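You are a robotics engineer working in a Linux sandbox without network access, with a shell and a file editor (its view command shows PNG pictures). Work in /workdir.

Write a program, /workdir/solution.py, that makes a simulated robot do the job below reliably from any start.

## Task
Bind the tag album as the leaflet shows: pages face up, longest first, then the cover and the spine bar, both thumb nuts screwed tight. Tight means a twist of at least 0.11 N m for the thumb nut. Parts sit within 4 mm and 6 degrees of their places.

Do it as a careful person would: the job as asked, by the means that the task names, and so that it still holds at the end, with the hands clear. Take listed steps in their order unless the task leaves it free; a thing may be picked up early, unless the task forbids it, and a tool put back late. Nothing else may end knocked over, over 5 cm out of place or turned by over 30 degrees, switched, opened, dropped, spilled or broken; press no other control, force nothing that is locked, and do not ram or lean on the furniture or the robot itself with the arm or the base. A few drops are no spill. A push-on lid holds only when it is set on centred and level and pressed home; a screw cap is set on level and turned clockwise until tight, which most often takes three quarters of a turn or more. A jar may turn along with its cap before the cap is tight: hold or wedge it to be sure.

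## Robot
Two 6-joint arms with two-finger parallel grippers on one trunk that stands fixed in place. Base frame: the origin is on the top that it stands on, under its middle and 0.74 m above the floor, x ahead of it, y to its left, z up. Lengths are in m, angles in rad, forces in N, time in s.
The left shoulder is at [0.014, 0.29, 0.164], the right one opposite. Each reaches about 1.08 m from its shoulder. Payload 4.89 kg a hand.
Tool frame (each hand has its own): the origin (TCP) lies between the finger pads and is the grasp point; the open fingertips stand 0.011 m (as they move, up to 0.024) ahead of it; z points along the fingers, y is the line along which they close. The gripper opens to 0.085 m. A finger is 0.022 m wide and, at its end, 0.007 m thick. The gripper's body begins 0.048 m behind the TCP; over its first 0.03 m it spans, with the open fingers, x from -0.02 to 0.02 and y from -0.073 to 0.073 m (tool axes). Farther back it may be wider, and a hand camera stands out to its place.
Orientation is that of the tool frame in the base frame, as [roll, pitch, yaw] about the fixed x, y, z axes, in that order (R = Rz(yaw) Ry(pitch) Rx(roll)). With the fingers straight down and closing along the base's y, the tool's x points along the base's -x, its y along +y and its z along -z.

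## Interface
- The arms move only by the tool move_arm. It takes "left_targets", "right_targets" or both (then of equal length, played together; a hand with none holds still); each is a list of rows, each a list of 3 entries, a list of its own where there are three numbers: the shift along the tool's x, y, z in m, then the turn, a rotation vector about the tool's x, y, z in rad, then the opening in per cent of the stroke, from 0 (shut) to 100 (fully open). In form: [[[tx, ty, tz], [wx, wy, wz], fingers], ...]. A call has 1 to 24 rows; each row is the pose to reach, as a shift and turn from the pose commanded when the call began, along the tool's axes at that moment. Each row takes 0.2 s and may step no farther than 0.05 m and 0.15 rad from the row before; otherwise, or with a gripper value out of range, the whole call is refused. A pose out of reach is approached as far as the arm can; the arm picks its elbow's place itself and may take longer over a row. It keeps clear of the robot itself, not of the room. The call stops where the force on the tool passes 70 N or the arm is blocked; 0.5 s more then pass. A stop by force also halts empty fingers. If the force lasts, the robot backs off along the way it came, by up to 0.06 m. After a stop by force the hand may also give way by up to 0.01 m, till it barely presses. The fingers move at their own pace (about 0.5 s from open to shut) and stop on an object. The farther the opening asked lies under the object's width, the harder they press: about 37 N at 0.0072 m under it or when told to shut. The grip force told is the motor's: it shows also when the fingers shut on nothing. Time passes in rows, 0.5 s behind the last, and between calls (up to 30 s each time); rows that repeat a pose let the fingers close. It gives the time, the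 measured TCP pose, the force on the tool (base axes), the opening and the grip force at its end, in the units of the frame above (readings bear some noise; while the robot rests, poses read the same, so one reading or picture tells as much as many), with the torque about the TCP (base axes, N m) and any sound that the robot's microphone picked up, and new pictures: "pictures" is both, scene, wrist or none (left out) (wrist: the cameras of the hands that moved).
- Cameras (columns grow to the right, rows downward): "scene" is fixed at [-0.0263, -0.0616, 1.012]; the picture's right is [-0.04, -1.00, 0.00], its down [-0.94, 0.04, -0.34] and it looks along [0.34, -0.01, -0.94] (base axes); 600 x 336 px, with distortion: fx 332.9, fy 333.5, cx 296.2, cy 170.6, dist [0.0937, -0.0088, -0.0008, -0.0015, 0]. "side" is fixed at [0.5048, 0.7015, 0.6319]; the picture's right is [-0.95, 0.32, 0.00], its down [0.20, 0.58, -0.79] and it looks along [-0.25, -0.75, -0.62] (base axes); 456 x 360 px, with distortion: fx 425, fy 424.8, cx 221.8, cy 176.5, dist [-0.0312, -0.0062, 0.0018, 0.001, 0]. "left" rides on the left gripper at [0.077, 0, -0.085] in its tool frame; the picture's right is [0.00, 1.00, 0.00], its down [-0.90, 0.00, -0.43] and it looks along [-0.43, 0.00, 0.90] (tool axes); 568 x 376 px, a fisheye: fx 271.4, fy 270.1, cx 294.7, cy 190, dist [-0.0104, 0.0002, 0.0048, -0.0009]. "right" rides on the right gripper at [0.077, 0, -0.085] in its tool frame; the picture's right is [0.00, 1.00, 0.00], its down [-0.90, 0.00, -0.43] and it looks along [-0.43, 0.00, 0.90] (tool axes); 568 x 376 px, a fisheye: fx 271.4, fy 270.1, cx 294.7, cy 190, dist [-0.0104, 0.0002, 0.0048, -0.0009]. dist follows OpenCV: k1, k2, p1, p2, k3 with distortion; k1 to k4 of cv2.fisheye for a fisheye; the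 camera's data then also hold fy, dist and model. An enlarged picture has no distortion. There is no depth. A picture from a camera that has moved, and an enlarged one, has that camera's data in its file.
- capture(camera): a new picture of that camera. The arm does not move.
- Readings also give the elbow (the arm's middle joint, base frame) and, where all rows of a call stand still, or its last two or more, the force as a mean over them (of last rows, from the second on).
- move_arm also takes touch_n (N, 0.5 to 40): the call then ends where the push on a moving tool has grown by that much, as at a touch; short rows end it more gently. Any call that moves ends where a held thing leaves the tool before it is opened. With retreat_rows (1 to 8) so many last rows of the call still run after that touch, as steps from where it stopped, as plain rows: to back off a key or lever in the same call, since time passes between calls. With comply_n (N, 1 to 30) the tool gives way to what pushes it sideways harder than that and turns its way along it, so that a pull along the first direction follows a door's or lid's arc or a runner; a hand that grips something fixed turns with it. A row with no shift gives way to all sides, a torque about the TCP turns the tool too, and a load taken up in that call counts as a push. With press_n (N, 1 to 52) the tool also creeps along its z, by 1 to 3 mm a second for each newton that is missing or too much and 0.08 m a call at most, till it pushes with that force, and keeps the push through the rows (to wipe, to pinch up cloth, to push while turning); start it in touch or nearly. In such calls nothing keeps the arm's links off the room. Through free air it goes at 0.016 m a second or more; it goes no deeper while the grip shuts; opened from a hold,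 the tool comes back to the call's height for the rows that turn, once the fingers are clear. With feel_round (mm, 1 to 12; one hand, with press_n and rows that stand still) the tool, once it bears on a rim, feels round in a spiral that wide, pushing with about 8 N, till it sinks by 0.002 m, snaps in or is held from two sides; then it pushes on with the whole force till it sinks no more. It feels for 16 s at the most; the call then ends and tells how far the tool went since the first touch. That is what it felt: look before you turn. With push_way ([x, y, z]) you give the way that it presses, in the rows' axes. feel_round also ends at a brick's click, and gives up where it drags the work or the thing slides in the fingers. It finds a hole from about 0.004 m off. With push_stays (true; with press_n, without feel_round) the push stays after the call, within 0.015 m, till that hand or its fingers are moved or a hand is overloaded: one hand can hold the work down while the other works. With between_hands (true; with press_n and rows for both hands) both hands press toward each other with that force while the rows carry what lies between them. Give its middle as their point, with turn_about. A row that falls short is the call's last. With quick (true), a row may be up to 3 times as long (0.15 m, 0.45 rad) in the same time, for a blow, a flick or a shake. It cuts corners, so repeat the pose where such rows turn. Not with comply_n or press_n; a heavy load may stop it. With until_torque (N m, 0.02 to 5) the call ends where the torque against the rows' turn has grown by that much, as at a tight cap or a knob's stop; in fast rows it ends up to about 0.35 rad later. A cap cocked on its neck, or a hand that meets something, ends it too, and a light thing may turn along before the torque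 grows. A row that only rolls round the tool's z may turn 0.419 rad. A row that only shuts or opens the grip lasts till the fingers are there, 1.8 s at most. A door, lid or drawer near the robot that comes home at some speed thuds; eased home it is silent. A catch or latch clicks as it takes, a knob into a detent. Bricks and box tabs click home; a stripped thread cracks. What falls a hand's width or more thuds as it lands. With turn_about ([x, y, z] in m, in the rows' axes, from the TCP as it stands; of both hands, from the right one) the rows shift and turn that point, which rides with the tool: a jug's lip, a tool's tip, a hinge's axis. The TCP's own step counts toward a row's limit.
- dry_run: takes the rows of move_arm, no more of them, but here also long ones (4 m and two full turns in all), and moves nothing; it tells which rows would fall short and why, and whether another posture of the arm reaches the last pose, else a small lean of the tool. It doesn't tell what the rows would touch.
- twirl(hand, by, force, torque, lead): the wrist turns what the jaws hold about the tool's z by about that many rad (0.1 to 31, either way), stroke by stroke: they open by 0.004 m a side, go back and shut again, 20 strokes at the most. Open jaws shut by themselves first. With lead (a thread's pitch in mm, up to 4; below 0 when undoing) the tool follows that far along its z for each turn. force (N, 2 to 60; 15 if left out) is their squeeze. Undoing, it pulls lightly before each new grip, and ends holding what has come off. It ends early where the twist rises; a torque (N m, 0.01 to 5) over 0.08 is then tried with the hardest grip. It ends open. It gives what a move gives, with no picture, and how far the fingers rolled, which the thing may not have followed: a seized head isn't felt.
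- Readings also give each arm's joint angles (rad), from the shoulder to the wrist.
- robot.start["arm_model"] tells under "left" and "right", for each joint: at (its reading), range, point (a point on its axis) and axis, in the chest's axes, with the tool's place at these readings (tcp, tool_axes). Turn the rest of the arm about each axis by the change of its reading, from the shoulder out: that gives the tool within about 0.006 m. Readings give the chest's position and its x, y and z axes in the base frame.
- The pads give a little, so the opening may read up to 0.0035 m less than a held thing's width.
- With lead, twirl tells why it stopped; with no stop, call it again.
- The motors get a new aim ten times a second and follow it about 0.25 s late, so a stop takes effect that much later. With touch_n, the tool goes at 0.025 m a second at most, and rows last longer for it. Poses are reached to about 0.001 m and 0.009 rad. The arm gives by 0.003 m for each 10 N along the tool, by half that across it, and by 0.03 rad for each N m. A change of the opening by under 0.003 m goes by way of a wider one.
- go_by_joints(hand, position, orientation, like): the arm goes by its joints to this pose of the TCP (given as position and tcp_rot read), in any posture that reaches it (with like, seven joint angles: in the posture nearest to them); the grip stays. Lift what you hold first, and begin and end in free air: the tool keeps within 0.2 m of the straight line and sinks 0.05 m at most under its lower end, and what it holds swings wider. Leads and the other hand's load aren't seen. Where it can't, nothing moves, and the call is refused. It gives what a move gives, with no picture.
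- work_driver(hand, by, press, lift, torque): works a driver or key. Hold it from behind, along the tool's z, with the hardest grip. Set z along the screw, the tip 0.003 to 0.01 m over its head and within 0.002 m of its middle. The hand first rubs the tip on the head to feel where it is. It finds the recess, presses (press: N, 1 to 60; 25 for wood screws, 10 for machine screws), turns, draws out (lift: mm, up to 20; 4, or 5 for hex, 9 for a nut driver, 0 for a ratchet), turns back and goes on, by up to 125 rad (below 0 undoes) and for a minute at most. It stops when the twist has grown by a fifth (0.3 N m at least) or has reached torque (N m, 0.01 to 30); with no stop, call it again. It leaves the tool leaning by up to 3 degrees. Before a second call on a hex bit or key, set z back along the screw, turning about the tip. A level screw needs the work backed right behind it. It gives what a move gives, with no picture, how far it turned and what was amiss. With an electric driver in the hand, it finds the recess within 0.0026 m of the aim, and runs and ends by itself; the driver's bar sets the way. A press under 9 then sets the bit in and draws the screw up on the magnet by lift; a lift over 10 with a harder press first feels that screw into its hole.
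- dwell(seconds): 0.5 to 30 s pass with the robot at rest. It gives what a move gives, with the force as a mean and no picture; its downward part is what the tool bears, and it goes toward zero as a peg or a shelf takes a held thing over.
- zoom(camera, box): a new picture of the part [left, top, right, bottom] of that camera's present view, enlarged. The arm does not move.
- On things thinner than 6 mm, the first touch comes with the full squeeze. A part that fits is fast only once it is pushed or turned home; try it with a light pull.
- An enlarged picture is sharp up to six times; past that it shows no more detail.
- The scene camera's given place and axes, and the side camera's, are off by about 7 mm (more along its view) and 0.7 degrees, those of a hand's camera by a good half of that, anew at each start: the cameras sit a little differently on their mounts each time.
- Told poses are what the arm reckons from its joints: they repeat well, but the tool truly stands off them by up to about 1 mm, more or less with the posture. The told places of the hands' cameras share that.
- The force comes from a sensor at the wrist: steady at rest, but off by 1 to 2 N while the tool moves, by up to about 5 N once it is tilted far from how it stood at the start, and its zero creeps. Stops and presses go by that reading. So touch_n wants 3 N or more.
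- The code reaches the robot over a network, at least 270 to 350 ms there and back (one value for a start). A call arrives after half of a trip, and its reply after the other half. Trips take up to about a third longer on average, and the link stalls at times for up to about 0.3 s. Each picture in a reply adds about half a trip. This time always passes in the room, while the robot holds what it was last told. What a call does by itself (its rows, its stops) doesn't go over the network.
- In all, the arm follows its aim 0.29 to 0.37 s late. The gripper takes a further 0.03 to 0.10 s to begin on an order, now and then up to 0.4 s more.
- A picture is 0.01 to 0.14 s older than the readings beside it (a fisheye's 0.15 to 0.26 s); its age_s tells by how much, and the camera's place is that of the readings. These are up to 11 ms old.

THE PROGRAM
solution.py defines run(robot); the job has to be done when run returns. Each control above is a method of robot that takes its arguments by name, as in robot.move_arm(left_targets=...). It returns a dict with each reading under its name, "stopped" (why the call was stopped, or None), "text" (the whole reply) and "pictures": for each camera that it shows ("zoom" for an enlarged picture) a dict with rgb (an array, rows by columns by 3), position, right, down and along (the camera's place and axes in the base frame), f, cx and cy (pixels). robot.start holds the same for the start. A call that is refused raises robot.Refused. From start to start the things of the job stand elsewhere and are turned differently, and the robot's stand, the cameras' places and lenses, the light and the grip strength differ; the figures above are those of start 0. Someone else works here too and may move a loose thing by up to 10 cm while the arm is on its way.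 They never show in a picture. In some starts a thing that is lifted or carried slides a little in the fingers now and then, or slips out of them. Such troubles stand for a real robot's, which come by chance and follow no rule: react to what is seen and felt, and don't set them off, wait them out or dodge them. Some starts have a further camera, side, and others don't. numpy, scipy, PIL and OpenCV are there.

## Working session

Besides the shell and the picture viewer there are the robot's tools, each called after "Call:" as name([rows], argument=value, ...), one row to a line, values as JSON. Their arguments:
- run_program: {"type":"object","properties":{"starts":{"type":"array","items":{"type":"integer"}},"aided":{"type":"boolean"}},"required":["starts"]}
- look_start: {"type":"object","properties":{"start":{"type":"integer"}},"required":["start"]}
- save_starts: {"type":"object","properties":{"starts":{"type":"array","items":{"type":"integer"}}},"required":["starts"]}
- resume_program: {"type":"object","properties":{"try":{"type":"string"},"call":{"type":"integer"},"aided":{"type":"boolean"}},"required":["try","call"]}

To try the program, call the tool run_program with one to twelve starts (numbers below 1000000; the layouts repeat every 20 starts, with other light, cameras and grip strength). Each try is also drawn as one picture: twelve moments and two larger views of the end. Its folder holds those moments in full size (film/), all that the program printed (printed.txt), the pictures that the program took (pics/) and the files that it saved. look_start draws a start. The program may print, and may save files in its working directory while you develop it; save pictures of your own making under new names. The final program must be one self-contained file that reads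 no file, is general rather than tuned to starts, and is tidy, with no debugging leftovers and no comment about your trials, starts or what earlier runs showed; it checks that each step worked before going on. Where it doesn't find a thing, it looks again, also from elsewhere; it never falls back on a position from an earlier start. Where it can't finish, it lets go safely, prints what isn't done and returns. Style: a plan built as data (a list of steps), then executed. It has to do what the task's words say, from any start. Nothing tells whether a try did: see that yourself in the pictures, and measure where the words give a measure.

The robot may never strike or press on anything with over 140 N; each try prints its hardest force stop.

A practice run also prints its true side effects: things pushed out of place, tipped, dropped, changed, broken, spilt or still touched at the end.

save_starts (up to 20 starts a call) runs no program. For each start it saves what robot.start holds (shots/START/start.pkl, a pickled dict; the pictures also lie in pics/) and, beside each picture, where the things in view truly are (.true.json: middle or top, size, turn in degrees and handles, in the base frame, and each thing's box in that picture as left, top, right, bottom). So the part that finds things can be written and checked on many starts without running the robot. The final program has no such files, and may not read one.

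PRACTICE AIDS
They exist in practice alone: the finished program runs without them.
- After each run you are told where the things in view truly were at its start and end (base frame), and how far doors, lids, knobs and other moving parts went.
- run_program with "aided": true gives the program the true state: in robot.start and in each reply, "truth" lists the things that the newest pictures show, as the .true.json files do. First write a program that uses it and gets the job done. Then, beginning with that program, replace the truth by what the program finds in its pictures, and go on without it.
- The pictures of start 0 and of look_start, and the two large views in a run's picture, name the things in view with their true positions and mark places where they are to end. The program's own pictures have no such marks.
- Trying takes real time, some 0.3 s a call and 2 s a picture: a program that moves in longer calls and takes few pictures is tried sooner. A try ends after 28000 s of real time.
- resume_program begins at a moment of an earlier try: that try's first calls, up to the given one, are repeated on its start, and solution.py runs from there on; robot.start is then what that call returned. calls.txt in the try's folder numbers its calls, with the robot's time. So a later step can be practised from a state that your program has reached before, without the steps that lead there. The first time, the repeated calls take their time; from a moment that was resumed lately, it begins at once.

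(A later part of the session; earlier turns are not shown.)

Call:
run_program(starts=[22,28,31,33,34,38,39,24,21,30], aided=false)

```text
start 22: the program ran to its end; ended at 786 s after 341 calls; force stops 0; side effects: none; picture: runs/024_start22/film.png
truly, at the start (base frame, m): album page middle [0.255, -0.17, 0.019], turned -90.0 degrees; album page middle [0.355, 0.26, 0.019], turned -90.0 degrees; album page middle [0.455, -0.17, 0.019], turned -90.0 degrees; album page middle [0.255, 0.26, 0.019], turned -90.0 degrees; album page middle [0.355, -0.17, 0.019], turned -90.0 degrees; album page middle [0.455, 0.26, 0.019], turned -90.0 degrees; album cover middle [0.44, 0.045, 0.019], turned -90.0 degrees; spine bar middle [0.245, 0.095, 0.019], turned 0.0 degrees; thumb nut middle [0.263, -0.052, 0.015], turned 60.0 degrees; thumb nut middle [0.23, 0.148, 0.015], turned 175.0 degrees; tag album leaflet middle [0.62, 0.045, 0.133], turned -90.0 degrees; green paper pad middle [0.635, -0.3, 0.008], turned -89.0 degrees; orange paper pad middle [0.635, -0.47, 0.013], turned -89.0 degrees; tag album board middle [0.355, 0.045, 0.009], turned -90.0 degrees; white paper pad middle [0.635, 0.39, 0.015], turned -91.0 degrees; album back middle [0.325, 0.045, 0.031], turned -90.0 degrees
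truly, at the end (base frame, m): album page middle [0.325, 0.05, 0.016], turned -90.0 degrees; album page middle [0.325, 0.055, 0.02], turned -90.0 degrees; album page middle [0.326, 0.06, 0.024], turned -90.0 degrees; album page middle [0.326, 0.066, 0.028], turned -90.0 degrees; album page middle [0.325, 0.071, 0.032], turned -90.0 degrees; album page middle [0.325, 0.075, 0.036], turned -90.0 degrees; album cover middle [0.326, 0.08, 0.04], turned -90.0 degrees; spine bar middle [0.325, 0.118, 0.044], turned -90.0 degrees; thumb nut middle [0.343, 0.118, 0.053], turned 29.0 degrees; thumb nut middle [0.307, 0.118, 0.053], turned 129.0 degrees; tag album board middle [0.355, 0.045, 0.009], turned -90.0 degrees; album back middle [0.325, 0.045, 0.031], turned -90.0 degrees; green paper pad middle [0.635, -0.3, 0.008], turned -89.0 degrees; tag album leaflet middle [0.62, 0.045, 0.133], turned -90.0 degrees
done: make room for one hand to work
done: calibrate the right hand's camera
done: find the parts
done: measure the back with the right hand
done: calibrate the left hand's camera
done: measure the back with the left hand
done: put page 1 on the posts
done: put page 2 on the posts
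done: put page 3 on the posts
done: put page 4 on the posts
done: put page 5 on the posts
done: put page 6 on the posts
done: put the cover on
done: put the spine bar on
done: screw the first nut tight
done: screw the second nut tight
done: check the first nut again
done: take the hand away

start 28: the program ran to its end; ended at 849 s after 388 calls; force stops 0; side effects: none; picture: runs/024_start28/film.png
truly, at the start (base frame, m): album page middle [0.255, -0.12, 0.019], turned -90.0 degrees; album page middle [0.355, 0.31, 0.019], turned -90.0 degrees; album page middle [0.455, -0.12, 0.019], turned -90.0 degrees; album page middle [0.255, 0.31, 0.019], turned -90.0 degrees; album page middle [0.355, -0.12, 0.019], turned -90.0 degrees; album page middle [0.455, 0.31, 0.019], turned -90.0 degrees; album cover middle [0.44, 0.095, 0.019], turned -90.0 degrees; spine bar middle [0.245, 0.145, 0.019], turned 0.0 degrees; thumb nut middle [0.124, 0.032, 0.007], turned -7.0 degrees; thumb nut middle [0.226, 0.091, 0.015], turned -8.0 degrees; tag album leaflet middle [0.62, 0.095, 0.133], turned -90.0 degrees; orange paper pad middle [0.635, -0.42, 0.013], turned -89.0 degrees; green paper pad middle [0.635, -0.25, 0.008], turned -89.0 degrees; tag album board middle [0.355, 0.095, 0.009], turned -90.0 degrees; white paper pad middle [0.635, 0.44, 0.015], turned -91.0 degrees; album back middle [0.325, 0.095, 0.031], turned -90.0 degrees
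truly, at the end (base frame, m): album page middle [0.326, 0.101, 0.016], turned -90.0 degrees; album page middle [0.326, 0.105, 0.02], turned -90.0 degrees; album page middle [0.327, 0.111, 0.024], turned -89.0 degrees; album page middle [0.326, 0.115, 0.028], turned -89.0 degrees; album page middle [0.326, 0.121, 0.032], turned -90.0 degrees; album page middle [0.326, 0.126, 0.036], turned -90.0 degrees; album cover middle [0.326, 0.13, 0.04], turned -89.0 degrees; spine bar middle [0.326, 0.168, 0.044], turned -89.0 degrees; thumb nut middle [0.308, 0.169, 0.053], turned 32.0 degrees; thumb nut middle [0.344, 0.169, 0.053], turned -30.0 degrees; green paper pad middle [0.635, -0.25, 0.008], turned -89.0 degrees; tag album board middle [0.355, 0.095, 0.009], turned -90.0 degrees; album back middle [0.325, 0.096, 0.031], turned -90.0 degrees; tag album leaflet middle [0.62, 0.095, 0.133], turned -90.0 degrees; orange paper pad middle [0.635, -0.42, 0.013], turned -89.0 degrees
done: make room for one hand to work
done: calibrate the right hand's camera
done: find the parts
done: measure the back with the right hand
done: calibrate the left hand's camera
done: measure the back with the left hand
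done: put page 1 on the posts
done: put page 2 on the posts
done: put page 3 on the posts
done: put page 4 on the posts
done: put page 5 on the posts
done: put page 6 on the posts
done: put the cover on
done: put the spine bar on
done: screw the first nut tight
done: screw the second nut tight
done: check the first nut again
done: take the hand away

start 31: the program ran to its end; ended at 883 s after 397 calls; force stops 0; side effects: none; picture: runs/024_start31/film.png
truly, at the start (base frame, m): album page middle [0.255, -0.12, 0.019], turned -90.0 degrees; album page middle [0.355, 0.31, 0.019], turned -90.0 degrees; album page middle [0.455, -0.12, 0.019], turned -90.0 degrees; album page middle [0.255, 0.31, 0.019], turned -90.0 degrees; album page middle [0.355, -0.12, 0.019], turned -90.0 degrees; album page middle [0.455, 0.31, 0.019], turned -90.0 degrees; album cover middle [0.44, 0.095, 0.019], turned -90.0 degrees; spine bar middle [0.245, 0.145, 0.019], turned 0.0 degrees; thumb nut middle [0.201, 0.014, 0.015], turned 135.0 degrees; thumb nut middle [0.478, -0.012, 0.015], turned 85.0 degrees; tag album leaflet middle [0.62, 0.095, 0.133], turned -90.0 degrees; white paper pad middle [0.635, 0.44, 0.015], turned -91.0 degrees; green paper pad middle [0.635, -0.25, 0.008], turned -90.0 degrees; orange paper pad middle [0.635, -0.42, 0.013], turned -89.0 degrees; tag album board middle [0.355, 0.095, 0.009], turned -90.0 degrees; album back middle [0.325, 0.095, 0.031], turned -90.0 degrees
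truly, at the end (base frame, m): album page middle [0.327, 0.101, 0.016], turned -89.0 degrees; album page middle [0.327, 0.106, 0.02], turned -89.0 degrees; album page middle [0.326, 0.111, 0.024], turned -89.0 degrees; album page middle [0.327, 0.116, 0.028], turned -89.0 degrees; album page middle [0.326, 0.121, 0.032], turned -89.0 degrees; album page middle [0.327, 0.126, 0.036], turned -89.0 degrees; album cover middle [0.327, 0.131, 0.04], turned -88.0 degrees; spine bar middle [0.326, 0.169, 0.044], turned -88.0 degrees; thumb nut middle [0.344, 0.169, 0.053], turned 108.0 degrees; thumb nut middle [0.308, 0.169, 0.053], turned -51.0 degrees; green paper pad middle [0.635, -0.25, 0.008], turned -90.0 degrees; tag album board middle [0.355, 0.095, 0.009], turned -90.0 degrees; album back middle [0.326, 0.096, 0.031], turned -90.0 degrees; tag album leaflet middle [0.62, 0.095, 0.133], turned -90.0 degrees; orange paper pad middle [0.635, -0.42, 0.013], turned -89.0 degrees
done: make room for one hand to work
done: calibrate the right hand's camera
done: find the parts
done: measure the back with the right hand
done: calibrate the left hand's camera
done: measure the back with the left hand
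done: put page 1 on the posts
done: put page 2 on the posts
done: put page 3 on the posts
done: put page 4 on the posts
done: put page 5 on the posts
done: put page 6 on the posts
done: put the cover on
done: put the spine bar on
done: screw the first nut tight
done: screw the second nut tight
done: check the first nut again
done: take the hand away

start 33: the program ran to its end; ended at 909 s after 407 calls; force stops 0; side effects: none; picture: runs/024_start33/film.png
truly, at the start (base frame, m): album page middle [0.255, -0.12, 0.019], turned -90.0 degrees; album page middle [0.355, 0.31, 0.019], turned -90.0 degrees; album page middle [0.455, -0.12, 0.019], turned -90.0 degrees; album page middle [0.255, 0.31, 0.019], turned -90.0 degrees; album page middle [0.355, -0.12, 0.019], turned -90.0 degrees; album page middle [0.455, 0.31, 0.019], turned -90.0 degrees; album cover middle [0.44, 0.095, 0.019], turned -90.0 degrees; spine bar middle [0.245, 0.145, 0.019], turned 0.0 degrees; thumb nut middle [0.211, 0.041, 0.015], turned -14.0 degrees; thumb nut middle [0.152, 0.031, 0.007], turned 46.0 degrees; tag album leaflet middle [0.62, 0.095, 0.133], turned -90.0 degrees; green paper pad middle [0.635, -0.25, 0.008], turned -89.0 degrees; orange paper pad middle [0.635, -0.42, 0.013], turned -89.0 degrees; tag album board middle [0.355, 0.095, 0.009], turned -90.0 degrees; album back middle [0.325, 0.095, 0.031], turned -90.0 degrees; white paper pad middle [0.635, 0.44, 0.015], turned -91.0 degrees
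truly, at the end (base frame, m): album page middle [0.325, 0.099, 0.016], turned -90.0 degrees; album page middle [0.325, 0.104, 0.02], turned -90.0 degrees; album page middle [0.325, 0.109, 0.024], turned -90.0 degrees; album page middle [0.325, 0.114, 0.028], turned -90.0 degrees; album page middle [0.325, 0.119, 0.032], turned -90.0 degrees; album page middle [0.325, 0.124, 0.036], turned -90.0 degrees; album cover middle [0.325, 0.129, 0.04], turned -90.0 degrees; spine bar middle [0.325, 0.167, 0.044], turned -91.0 degrees; thumb nut middle [0.307, 0.167, 0.053], turned -83.0 degrees; thumb nut middle [0.343, 0.167, 0.053], turned 135.0 degrees; green paper pad middle [0.635, -0.25, 0.008], turned -89.0 degrees; tag album board middle [0.355, 0.095, 0.009], turned -90.0 degrees; album back middle [0.325, 0.094, 0.031], turned -90.0 degrees; tag album leaflet middle [0.62, 0.095, 0.133], turned -90.0 degrees; orange paper pad middle [0.635, -0.42, 0.013], turned -89.0 degrees
done: make room for one hand to work
done: calibrate the right hand's camera
done: find the parts
done: measure the back with the right hand
done: calibrate the left hand's camera
done: measure the back with the left hand
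done: put page 1 on the posts
done: put page 2 on the posts
done: put page 3 on the posts
done: put page 4 on the posts
done: put page 5 on the posts
done: put page 6 on the posts
done: put the cover on
done: put the spine bar on
done: screw the first nut tight
done: screw the second nut tight
done: check the first nut again
done: take the hand away

start 34: the program ran to its end; ended at 1187 s after 652 calls; force stops 0; side effects: none; picture: runs/024_start34/film.png
truly, at the start (base frame, m): album page middle [0.255, -0.12, 0.019], turned -90.0 degrees; album page middle [0.355, 0.31, 0.019], turned -90.0 degrees; album page middle [0.455, -0.12, 0.019], turned -90.0 degrees; album page middle [0.255, 0.31, 0.019], turned -90.0 degrees; album page middle [0.355, -0.12, 0.019], turned -90.0 degrees; album page middle [0.455, 0.31, 0.019], turned -90.0 degrees; album cover middle [0.44, 0.095, 0.019], turned -90.0 degrees; spine bar middle [0.245, 0.145, 0.019], turned 0.0 degrees; thumb nut middle [0.208, 0.131, 0.015], turned -175.0 degrees; thumb nut middle [0.223, -0.014, 0.015], turned -153.0 degrees; tag album leaflet middle [0.62, 0.095, 0.133], turned -90.0 degrees; green paper pad middle [0.635, -0.25, 0.008], turned -90.0 degrees; white paper pad middle [0.635, 0.44, 0.015], turned -91.0 degrees; orange paper pad middle [0.635, -0.42, 0.013], turned -89.0 degrees; tag album board middle [0.355, 0.095, 0.009], turned -90.0 degrees; album back middle [0.325, 0.095, 0.031], turned -90.0 degrees
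truly, at the end (base frame, m): album page middle [0.325, 0.1, 0.016], turned -90.0 degrees; album page middle [0.327, 0.105, 0.02], turned -90.0 degrees; album page middle [0.326, 0.11, 0.024], turned -90.0 degrees; album page middle [0.327, 0.116, 0.028], turned -90.0 degrees; album page middle [0.326, 0.12, 0.032], turned -89.0 degrees; album page middle [0.327, 0.125, 0.036], turned -89.0 degrees; album cover middle [0.326, 0.13, 0.04], turned -89.0 degrees; spine bar middle [0.325, 0.168, 0.044], turned -89.0 degrees; thumb nut middle [0.344, 0.168, 0.053], turned 111.0 degrees; thumb nut middle [0.308, 0.168, 0.053], turned -173.0 degrees; green paper pad middle [0.635, -0.25, 0.008], turned -90.0 degrees; tag album board middle [0.355, 0.095, 0.009], turned -90.0 degrees; album back middle [0.325, 0.095, 0.031], turned -90.0 degrees; tag album leaflet middle [0.62, 0.095, 0.133], turned -90.0 degrees; orange paper pad middle [0.635, -0.42, 0.013], turned -89.0 degrees
done: make room for one hand to work
done: calibrate the right hand's camera
done: find the parts
done: measure the back with the right hand
done: calibrate the left hand's camera
done: measure the back with the left hand
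done: put page 1 on the posts
done: put page 2 on the posts
done: put page 3 on the posts
done: put page 4 on the posts
done: put page 5 on the posts
done: put page 6 on the posts
done: put the cover on
done: put the spine bar on
trouble (screw the first nut tight): the nut is no longer where it was
trouble (screw the first nut tight): the nut is no longer where it was
done: screw the first nut tight
trouble (screw the second nut tight): no loose nut is to be found
trouble (screw the second nut tight): the nut is no longer where it was
trouble (screw the second nut tight): the nut is no longer where it was
trouble (screw the second nut tight): the nut is no longer where it was
done: screw the second nut tight
done: check the first nut again
done: take the hand away

start 38: the program ran to its end; ended at 795 s after 355 calls; force stops 0; side effects: none; picture: runs/024_start38/film.png
truly, at the start (base frame, m): album page middle [0.255, -0.12, 0.019], turned -90.0 degrees; album page middle [0.355, 0.31, 0.019], turned -90.0 degrees; album page middle [0.455, -0.12, 0.019], turned -90.0 degrees; album page middle [0.255, 0.31, 0.019], turned -90.0 degrees; album page middle [0.355, -0.12, 0.019], turned -90.0 degrees; album page middle [0.455, 0.31, 0.019], turned -90.0 degrees; album cover middle [0.44, 0.095, 0.019], turned -90.0 degrees; spine bar middle [0.245, 0.145, 0.019], turned 0.0 degrees; thumb nut middle [0.266, 0.046, 0.015], turned 86.0 degrees; thumb nut middle [0.248, 0.199, 0.015], turned -5.0 degrees; tag album leaflet middle [0.62, 0.095, 0.133], turned -90.0 degrees; green paper pad middle [0.635, -0.25, 0.008], turned -90.0 degrees; tag album board middle [0.355, 0.095, 0.009], turned -90.0 degrees; album back middle [0.325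, 0.095, 0.031], turned -90.0 degrees; white paper pad middle [0.635, 0.44, 0.015], turned -91.0 degrees; orange paper pad middle [0.635, -0.42, 0.013], turned -89.0 degrees
truly, at the end (base frame, m): album page middle [0.325, 0.1, 0.016], turned -90.0 degrees; album page middle [0.326, 0.105, 0.02], turned -90.0 degrees; album page middle [0.326, 0.11, 0.024], turned -90.0 degrees; album page middle [0.325, 0.114, 0.028], turned -91.0 degrees; album page middle [0.325, 0.12, 0.032], turned -90.0 degrees; album page middle [0.325, 0.125, 0.036], turned -90.0 degrees; album cover middle [0.325, 0.13, 0.04], turned -90.0 degrees; spine bar middle [0.325, 0.168, 0.044], turned -90.0 degrees; thumb nut middle [0.344, 0.167, 0.053], turned 46.0 degrees; thumb nut middle [0.308, 0.168, 0.053], turned 171.0 degrees; green paper pad middle [0.635, -0.25, 0.008], turned -90.0 degrees; tag album board middle [0.355, 0.095, 0.009], turned -90.0 degrees; album back middle [0.325, 0.094, 0.031], turned -90.0 degrees; tag album leaflet middle [0.62, 0.095, 0.133], turned -90.0 degrees; orange paper pad middle [0.635, -0.42, 0.013], turned -89.0 degrees
done: make room for one hand to work
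done: calibrate the right hand's camera
done: find the parts
done: measure the back with the right hand
done: calibrate the left hand's camera
done: measure the back with the left hand
done: put page 1 on the posts
done: put page 2 on the posts
done: put page 3 on the posts
done: put page 4 on the posts
done: put page 5 on the posts
done: put page 6 on the posts
done: put the cover on
done: put the spine bar on
done: screw the first nut tight
done: screw the second nut tight
done: check the first nut again
done: take the hand away

start 39: the program ran to its end; ended at 968 s after 445 calls; force stops 0; side effects: none; picture: runs/024_start39/film.png
truly, at the start (base frame, m): album page middle [0.255, -0.12, 0.019], turned -90.0 degrees; album page middle [0.355, 0.31, 0.019], turned -90.0 degrees; album page middle [0.455, -0.12, 0.019], turned -90.0 degrees; album page middle [0.255, 0.31, 0.019], turned -90.0 degrees; album page middle [0.355, -0.12, 0.019], turned -90.0 degrees; album page middle [0.455, 0.31, 0.019], turned -90.0 degrees; album cover middle [0.44, 0.095, 0.019], turned -90.0 degrees; spine bar middle [0.245, 0.145, 0.019], turned 0.0 degrees; thumb nut middle [0.349, -0.025, 0.015], turned 127.0 degrees; thumb nut middle [0.207, -0.009, 0.015], turned 91.0 degrees; tag album leaflet middle [0.62, 0.095, 0.133], turned -90.0 degrees; green paper pad middle [0.635, -0.25, 0.008], turned -89.0 degrees; orange paper pad middle [0.635, -0.42, 0.013], turned -89.0 degrees; tag album board middle [0.355, 0.095, 0.009], turned -90.0 degrees; album back middle [0.325, 0.095, 0.031], turned -90.0 degrees; white paper pad middle [0.635, 0.44, 0.015], turned -91.0 degrees
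truly, at the end (base frame, m): album page middle [0.325, 0.101, 0.016], turned -90.0 degrees; album page middle [0.325, 0.106, 0.02], turned -90.0 degrees; album page middle [0.325, 0.111, 0.024], turned -90.0 degrees; album page middle [0.325, 0.115, 0.028], turned -90.0 degrees; album page middle [0.325, 0.121, 0.032], turned -90.0 degrees; album page middle [0.326, 0.126, 0.036], turned -90.0 degrees; album cover middle [0.325, 0.131, 0.04], turned -90.0 degrees; spine bar middle [0.325, 0.169, 0.044], turned -90.0 degrees; thumb nut middle [0.343, 0.168, 0.053], turned 121.0 degrees; thumb nut middle [0.307, 0.169, 0.053], turned 100.0 degrees; green paper pad middle [0.635, -0.25, 0.008], turned -89.0 degrees; tag album board middle [0.355, 0.095, 0.009], turned -90.0 degrees; album back middle [0.325, 0.095, 0.031], turned -90.0 degrees; tag album leaflet middle [0.62, 0.095, 0.133], turned -90.0 degrees; orange paper pad middle [0.635, -0.42, 0.013], turned -89.0 degrees
done: make room for one hand to work
done: calibrate the right hand's camera
done: find the parts
done: measure the back with the right hand
done: calibrate the left hand's camera
done: measure the back with the left hand
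done: put page 1 on the posts
done: put page 2 on the posts
done: put page 3 on the posts
done: put page 4 on the posts
done: put page 5 on the posts
done: put page 6 on the posts
done: put the cover on
done: put the spine bar on
done: screw the first nut tight
done: screw the second nut tight
done: check the first nut again
done: take the hand away

start 24: the program ran to its end; ended at 783 s after 341 calls; force stops 0; side effects: none; picture: runs/024_start24/film.png
truly, at the start (base frame, m): album page middle [0.255, -0.12, 0.019], turned -90.0 degrees; album page middle [0.355, 0.31, 0.019], turned -90.0 degrees; album page middle [0.455, -0.12, 0.019], turned -90.0 degrees; album page middle [0.255, 0.31, 0.019], turned -90.0 degrees; album page middle [0.355, -0.12, 0.019], turned -90.0 degrees; album page middle [0.455, 0.31, 0.019], turned -90.0 degrees; album cover middle [0.44, 0.095, 0.019], turned -90.0 degrees; spine bar middle [0.245, 0.145, 0.019], turned 0.0 degrees; thumb nut middle [0.146, 0.087, 0.007], turned -102.0 degrees; thumb nut middle [0.213, 0.053, 0.015], turned 6.0 degrees; tag album leaflet middle [0.62, 0.095, 0.133], turned -90.0 degrees; green paper pad middle [0.635, -0.25, 0.008], turned -90.0 degrees; white paper pad middle [0.635, 0.44, 0.015], turned -91.0 degrees; orange paper pad middle [0.635, -0.42, 0.013], turned -89.0 degrees; tag album board middle [0.355, 0.095, 0.009], turned -90.0 degrees; album back middle [0.325, 0.095, 0.031], turned -90.0 degrees
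truly, at the end (base frame, m): album page middle [0.326, 0.1, 0.016], turned -90.0 degrees; album page middle [0.326, 0.105, 0.02], turned -90.0 degrees; album page middle [0.326, 0.111, 0.024], turned -89.0 degrees; album page middle [0.327, 0.116, 0.028], turned -89.0 degrees; album page middle [0.327, 0.121, 0.032], turned -89.0 degrees; album page middle [0.327, 0.126, 0.036], turned -89.0 degrees; album cover middle [0.327, 0.131, 0.04], turned -89.0 degrees; spine bar middle [0.326, 0.169, 0.044], turned -89.0 degrees; thumb nut middle [0.308, 0.169, 0.053], turned -145.0 degrees; thumb nut middle [0.344, 0.168, 0.053], turned -18.0 degrees; green paper pad middle [0.635, -0.25, 0.008], turned -90.0 degrees; tag album board middle [0.355, 0.095, 0.009], turned -90.0 degrees; album back middle [0.325, 0.096, 0.031], turned -90.0 degrees; tag album leaflet middle [0.62, 0.095, 0.133], turned -90.0 degrees; orange paper pad middle [0.635, -0.42, 0.013], turned -89.0 degrees
done: make room for one hand to work
done: calibrate the right hand's camera
done: find the parts
done: measure the back with the right hand
done: calibrate the left hand's camera
done: measure the back with the left hand
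done: put page 1 on the posts
done: put page 2 on the posts
done: put page 3 on the posts
done: put page 4 on the posts
done: put page 5 on the posts
done: put page 6 on the posts
done: put the cover on
done: put the spine bar on
done: screw the first nut tight
done: screw the second nut tight
done: check the first nut again
done: take the hand away

start 21: the program ran to its end; ended at 860 s after 373 calls; force stops 0; side effects: none; picture: runs/024_start21/film.png
truly, at the start (base frame, m): album page middle [0.255, -0.12, 0.019], turned -90.0 degrees; album page middle [0.355, 0.31, 0.019], turned -90.0 degrees; album page middle [0.455, -0.12, 0.019], turned -90.0 degrees; album page middle [0.255, 0.31, 0.019], turned -90.0 degrees; album page middle [0.355, -0.12, 0.019], turned -90.0 degrees; album page middle [0.455, 0.31, 0.019], turned -90.0 degrees; album cover middle [0.44, 0.095, 0.019], turned -90.0 degrees; spine bar middle [0.245, 0.145, 0.019], turned 0.0 degrees; thumb nut middle [0.134, -0.035, 0.007], turned 129.0 degrees; thumb nut middle [0.161, -0.108, 0.007], turned -83.0 degrees; tag album leaflet middle [0.62, 0.095, 0.133], turned -90.0 degrees; green paper pad middle [0.635, -0.25, 0.008], turned -89.0 degrees; orange paper pad middle [0.635, -0.42, 0.013], turned -89.0 degrees; tag album board middle [0.355, 0.095, 0.009], turned -90.0 degrees; album back middle [0.325, 0.095, 0.031], turned -90.0 degrees; white paper pad middle [0.635, 0.44, 0.015], turned -91.0 degrees
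truly, at the end (base frame, m): album page middle [0.324, 0.1, 0.016], turned -90.0 degrees; album page middle [0.324, 0.105, 0.02], turned -90.0 degrees; album page middle [0.324, 0.109, 0.024], turned -90.0 degrees; album page middle [0.324, 0.114, 0.028], turned -89.0 degrees; album page middle [0.324, 0.12, 0.032], turned -90.0 degrees; album page middle [0.324, 0.124, 0.036], turned -90.0 degrees; album cover middle [0.324, 0.129, 0.04], turned -90.0 degrees; spine bar middle [0.324, 0.167, 0.044], turned -90.0 degrees; thumb nut middle [0.306, 0.167, 0.053], turned -162.0 degrees; thumb nut middle [0.342, 0.167, 0.053], turned -75.0 degrees; green paper pad middle [0.635, -0.25, 0.008], turned -89.0 degrees; tag album board middle [0.355, 0.095, 0.009], turned -90.0 degrees; album back middle [0.324, 0.094, 0.031], turned -90.0 degrees; tag album leaflet middle [0.62, 0.095, 0.133], turned -90.0 degrees; orange paper pad middle [0.635, -0.42, 0.013], turned -89.0 degrees
done: make room for one hand to work
done: calibrate the right hand's camera
done: find the parts
done: measure the back with the right hand
done: calibrate the left hand's camera
done: measure the back with the left hand
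done: put page 1 on the posts
done: put page 2 on the posts
done: put page 3 on the posts
done: put page 4 on the posts
done: put page 5 on the posts
done: put page 6 on the posts
done: put the cover on
trouble (put the spine bar on): the bar does not show in the fingers
done: put the spine bar on
done: screw the first nut tight
done: screw the second nut tight
done: check the first nut again
done: take the hand away

start 30: the program ran to its end; ended at 921 s after 409 calls; force stops 0; side effects: none; picture: runs/024_start30/film.png
truly, at the start (base frame, m): album page middle [0.255, -0.12, 0.019], turned -90.0 degrees; album page middle [0.355, 0.31, 0.019], turned -90.0 degrees; album page middle [0.455, -0.12, 0.019], turned -90.0 degrees; album page middle [0.255, 0.31, 0.019], turned -90.0 degrees; album page middle [0.355, -0.12, 0.019], turned -90.0 degrees; album page middle [0.455, 0.31, 0.019], turned -90.0 degrees; album cover middle [0.44, 0.095, 0.019], turned -90.0 degrees; spine bar middle [0.245, 0.145, 0.019], turned 0.0 degrees; thumb nut middle [0.444, 0.225, 0.015], turned -48.0 degrees; thumb nut middle [0.182, 0.174, 0.009], turned -95.0 degrees; tag album leaflet middle [0.62, 0.095, 0.133], turned -90.0 degrees; green paper pad middle [0.635, -0.25, 0.008], turned -90.0 degrees; tag album board middle [0.355, 0.095, 0.009], turned -90.0 degrees; album back middle [0.325, 0.095, 0.031], turned -90.0 degrees; orange paper pad middle [0.635, -0.42, 0.013], turned -89.0 degrees; white paper pad middle [0.635, 0.44, 0.015], turned -91.0 degrees
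truly, at the end (base frame, m): album page middle [0.326, 0.101, 0.016], turned -89.0 degrees; album page middle [0.327, 0.106, 0.02], turned -89.0 degrees; album page middle [0.327, 0.111, 0.024], turned -89.0 degrees; album page middle [0.328, 0.116, 0.028], turned -88.0 degrees; album page middle [0.327, 0.121, 0.032], turned -88.0 degrees; album page middle [0.328, 0.126, 0.036], turned -88.0 degrees; album cover middle [0.328, 0.131, 0.04], turned -88.0 degrees; spine bar middle [0.326, 0.169, 0.044], turned -88.0 degrees; thumb nut middle [0.344, 0.169, 0.053], turned -101.0 degrees; thumb nut middle [0.308, 0.169, 0.053], turned 165.0 degrees; green paper pad middle [0.635, -0.25, 0.008], turned -90.0 degrees; tag album board middle [0.355, 0.095, 0.009], turned -90.0 degrees; album back middle [0.326, 0.096, 0.031], turned -90.0 degrees; tag album leaflet middle [0.62, 0.095, 0.133], turned -90.0 degrees; orange paper pad middle [0.635, -0.42, 0.013], turned -89.0 degrees
done: make room for one hand to work
done: calibrate the right hand's camera
done: find the parts
done: measure the back with the right hand
done: calibrate the left hand's camera
done: measure the back with the left hand
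done: put page 1 on the posts
done: put page 2 on the posts
done: put page 3 on the posts
done: put page 4 on the posts
done: put page 5 on the posts
done: put page 6 on the posts
done: put the cover on
done: put the spine bar on
done: screw the first nut tight
done: screw the second nut tight
done: check the first nut again
done: take the hand away
```

View /workdir/runs/024_start34/film.png

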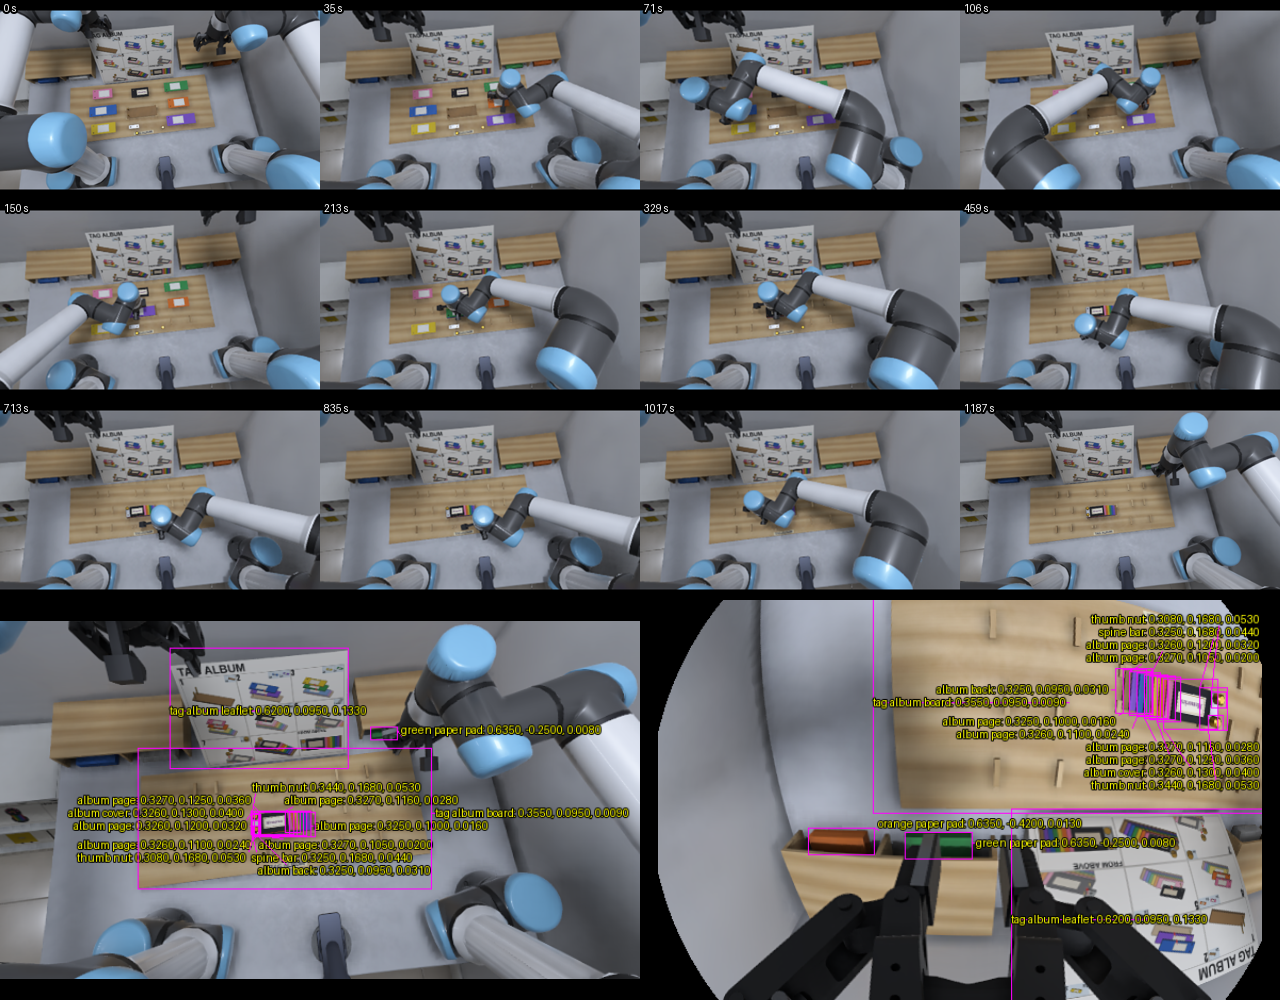

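```bash
cd /workdir; cp solution.py keep/solution_024.py; ls runs/024_start34/pics | wc -l; ls runs/024_start34/pics | head -8; grep -n zoom runs/024_start34/calls.txt | awk '{printf "%s:%s ", $1,$2}'; ls runs/024_start34/pics | grep png | tr '\n' ' ' | cut -c1-3000
```

```text
414
000_left.json
000_left.png
000_right.json
000_right.png
000_scene.json
000_scene.png
000_side.json
000_side.png
11:11:17.3 14:14:21.1 17:17:23.9 21:21:28.1 25:25:35.0 30:30:42.4 34:34:46.6 38:38:55.1 41:41:59.0 44:44:63.4 47:47:67.9 50:50:74.4 51:51:74.9 53:53:76.9 60:60:90.8 63:63:95.7 66:66:98.5 69:69:101.4 72:72:106.8 75:75:111.6 78:78:114.5 81:81:119.9 82:82:120.4 84:84:122.4 87:87:126.0 95:95:139.2 101:101:149.9 106:106:163.3 109:109:166.7 117:117:179.4 123:123:189.7 126:126:193.9 134:134:207.6 140:140:217.7 143:143:221.4 151:151:234.3 157:157:243.7 160:160:247.7 168:168:261.1 174:174:270.7 177:177:274.5 185:185:287.8 191:191:297.2 194:194:300.4 202:202:312.2 206:206:318.0 212:212:327.4 215:215:332.6 223:223:346.4 229:229:355.6 237:237:369.9 238:238:370.4 241:241:373.6 242:242:374.1 243:243:374.9 246:246:377.6 249:249:380.1 250:250:380.6 251:251:381.4 254:254:384.5 255:255:385.0 258:258:388.2 259:259:388.7 260:260:389.5 263:263:392.6 264:264:393.2 267:267:395.9 270:270:398.8 271:271:399.4 275:275:403.5 279:279:409.8 281:281:411.9 282:282:412.6 285:285:415.9 286:286:416.4 287:287:417.3 290:290:420.2 293:293:422.7 294:294:423.2 295:295:424.1 298:298:427.4 299:299:428.0 302:302:431.4 306:306:437.5 308:308:439.6 309:309:440.2 313:313:451.8 314:314:452.4 319:319:464.8 327:327:476.8 333:333:485.8 334:334:486.4 335:335:487.0 339:339:552.2 342:342:615.5 363:363:677.5 377:377:701.3 378:378:701.9 381:381:704.8 382:382:705.3 383:383:706.1 386:386:708.7 389:389:711.2 390:390:711.8 391:391:712.5 394:394:715.0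 395:395:715.5 396:396:716.2 399:399:718.7 400:400:719.2 401:401:720.0 404:404:723.7 407:407:726.8 410:410:729.8 413:413:732.9 416:416:736.8 417:417:737.3 418:418:738.0 421:421:740.5 422:422:741.1 423:423:741.9 426:426:744.4 427:427:744.9 428:428:745.6 431:431:749.9 434:434:752.8 437:437:755.7 440:440:758.5 443:443:761.4 446:446:764.5 449:449:767.6 452:452:771.7 453:453:772.2 454:454:772.9 457:457:775.4 458:458:775.9 459:459:776.7 462:462:779.1 463:463:779.7 464:464:780.4 466:466:783.3 468:468:785.3 469:469:785.9 472:472:790.0 475:475:793.1 478:478:796.2 481:481:799.3 484:484:803.2 485:485:803.7 486:486:804.4 489:489:806.9 490:490:807.4 491:491:808.2 494:494:810.7 495:495:811.2 499:499:815.6 503:503:821.5 505:505:823.5 506:506:824.1 509:509:827.1 510:510:827.6 511:511:828.3 514:514:831.0 517:517:833.5 518:518:834.0 519:519:834.8 522:522:837.2 523:523:837.8 524:524:838.5 527:527:842.2 530:530:845.3 533:533:848.4 536:536:851.4 539:539:855.3 540:540:855.9 541:541:856.6 544:544:859.3 545:545:859.8 549:549:864.0 553:553:870.4 555:555:872.4 556:556:873.0 559:559:876.4 560:560:876.9 564:564:881.9 569:569:895.8 571:571:897.8 572:572:898.4 575:575:901.4 576:576:901.9 581:581:913.9 589:589:926.2 596:596:943.7 597:597:944.2 598:598:944.8 603:603:1017.8 606:606:1079.7 627:627:1142.2 638:638:1163.6 639:639:1164.1 640:640:1164.7 000_left.png 000_right.png 000_scene.png 000_side.png 012_right.png 013_zoom.png 017_zoom.png 021_zoom.png 025_zoom.png 031_zoom.png 037_zoom.png 042_zoom.png 047_zoom.png 051_zoom.png 054_zoom.png 058_zoom.png 062_zoom.png 063_zoom.png 066_zoom.png 074_left.png 075_zoom.png 079_zoom.png 082_zoom.png 086_zoom.png 090_zoom.png 093_zoom.png 097_zoom.png 101_zoom.png 102_zoom.png 104_zoom.png 107_zoom.png 117_zoom.png 125_zoom.png 131_zoom.png 134_zoom.png 144_zoom.png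 151_zoom.png 154_zoom.png 163_zoom.png 170_zoom.png 173_zoom.png 182_zoom.png 189_zoom.png 192_zoom.png 201_zoom.png 208_zoom.png 211_zoom.png 220_zoom.png 227_zoom.png 230_zoom.png 239_zoom.png 243_zoom.png 249_zoom.png 253_zoom.png 262_zoom.png 268_zoom.png 277_zoom.png 278_zoom.png 281_zoom.png 282_zoom.png 283_zoom.png 286_zoom.png 289_zoom.png 290_zoom.png 291_zoom.png 294_zoom.png 295_zoom.png 299_zoom.png 300_zoom.png 301_zoom.png 304_zoom.png 305_zoom.png 308_zoom.png 311_zoom.png 312_zoom.png 316_zoom.png 321_zoom.png 323_zoom.png 324_zoom.png 327_zoom.png 328_zoom.png 329_zoom.png 332_zoom.png 335_zoom.png 336_zoom.png 337_zoom.png 340_zoom.png 341_zoom.png 345_zoom.png 349_zoom.png 351_zoom.png 352_zoom.png 356_zoom.png 357_zoom.png 363_zoom.png 371_zoom.png 378_zoom.png 379_zoom.png 380_zoom.png 385_zoom.png 389_zoom.png 411_zoom.png 425_zoom.png 426_zoom.png 429_zoom.png 430_zoom.png 431_zoom.png 434_zoom.png 437_zoom.png 438_zoom.png 439_zoom.png 443_zoom.png 444_zoom.png 445_zoom.png 448_zoom.png 449_zoom.png 450_zoom.png 453_zoom.png 456_zoom.png 459_zoom.png 462_zoom.png 465_zoom.png 466_zoom.png 467_zoom.png 470_zoom.png 471_zoom.png 472_zoom.png 475_zoom.png 476_zoom.png 477_zoom.png 480_zoom.png 484_zoom.png 487_zoom.png 490_zoom.png 493_zoom.png 496_zoom.png 499_zoom.png 502_zoom.png 503_zoom.png 504_zoom.png 507_zoom.png 508_zoom.png 509_zoom.png 512_zoom.png 513_zoom.png 514_zoom.png 516_zoom.png 518_zoom.png 519_zoom.png 522_zoom.png 526_zoom.png 529_zoom.png 532_zoom.png 535_zoom.png 536_zoom.png 537_zoom.png 540_zoom.png 541_zoom.png 542_zoom.png 545_zoom.png 546_zoom.png 550_zoom.png 554_zoom.png 556_zoom.png 557_zoom.png 560_zoom.png 561_zoom.png 562_zoom.png 565_zoom.png 568_zoom.png 569_zoom.png 570_zoom.png 574_zoom.png 575_zoom.png 576_zoom.png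 579_zoom.png 582_zoom.png 585_zoom.png 588_zoom.png 591_zoom.png 592_zoom.png 593_zoom.png 596_zoom.png 597_zoom.png 601_zoom.png 605_zoom.png 607_zoom.png 608_zoom.png 611_zoom.png 612_zoom.png 617_zoom.png 622_zoom.png 624_zoom.png 625_zoom.png 628_zoom.png 629_zoom.png 634_zoom.png 642_zoom.png 650_zoom.png 651_zoom.png 652_zoom.png 658_zoom.png 662_zoom.png 684_zoom.png 695_zoom.png 696_zoom.png 697_zoom.png 
```

```bash
cd /workdir && cat > /tmp/m1.py <<'E'
import cv2,numpy as np,sys
run=sys.argv[1]; ims=[]
for n in sys.argv[2:]:
    im=cv2.imread(f'runs/{run}/pics/{int(n):03d}_zoom.png'); s=256/max(im.shape[:2]); im=cv2.resize(im,None,fx=s,fy=s,interpolation=cv2.INTER_AREA)
    c=np.zeros((256,256,3),np.uint8); c[:im.shape[0],:im.shape[1]]=im[:256,:256]; cv2.putText(c,n,(4,18),0,0.6,(0,0,255),2); ims.append(c)
while len(ims)%6: ims.append(np.zeros((256,256,3),np.uint8))
cv2.imwrite('/tmp/m.png',np.vstack([np.hstack(ims[i:i+6]) for i in range(0,len(ims),6)]))
E
python3 /tmp/m1.py 024_start34 281 282 283 289 290 291 294 295 299 300 301 304 305 308 311 312 316 321 323 324 340 341 345 349
```

```text
(no output)
```

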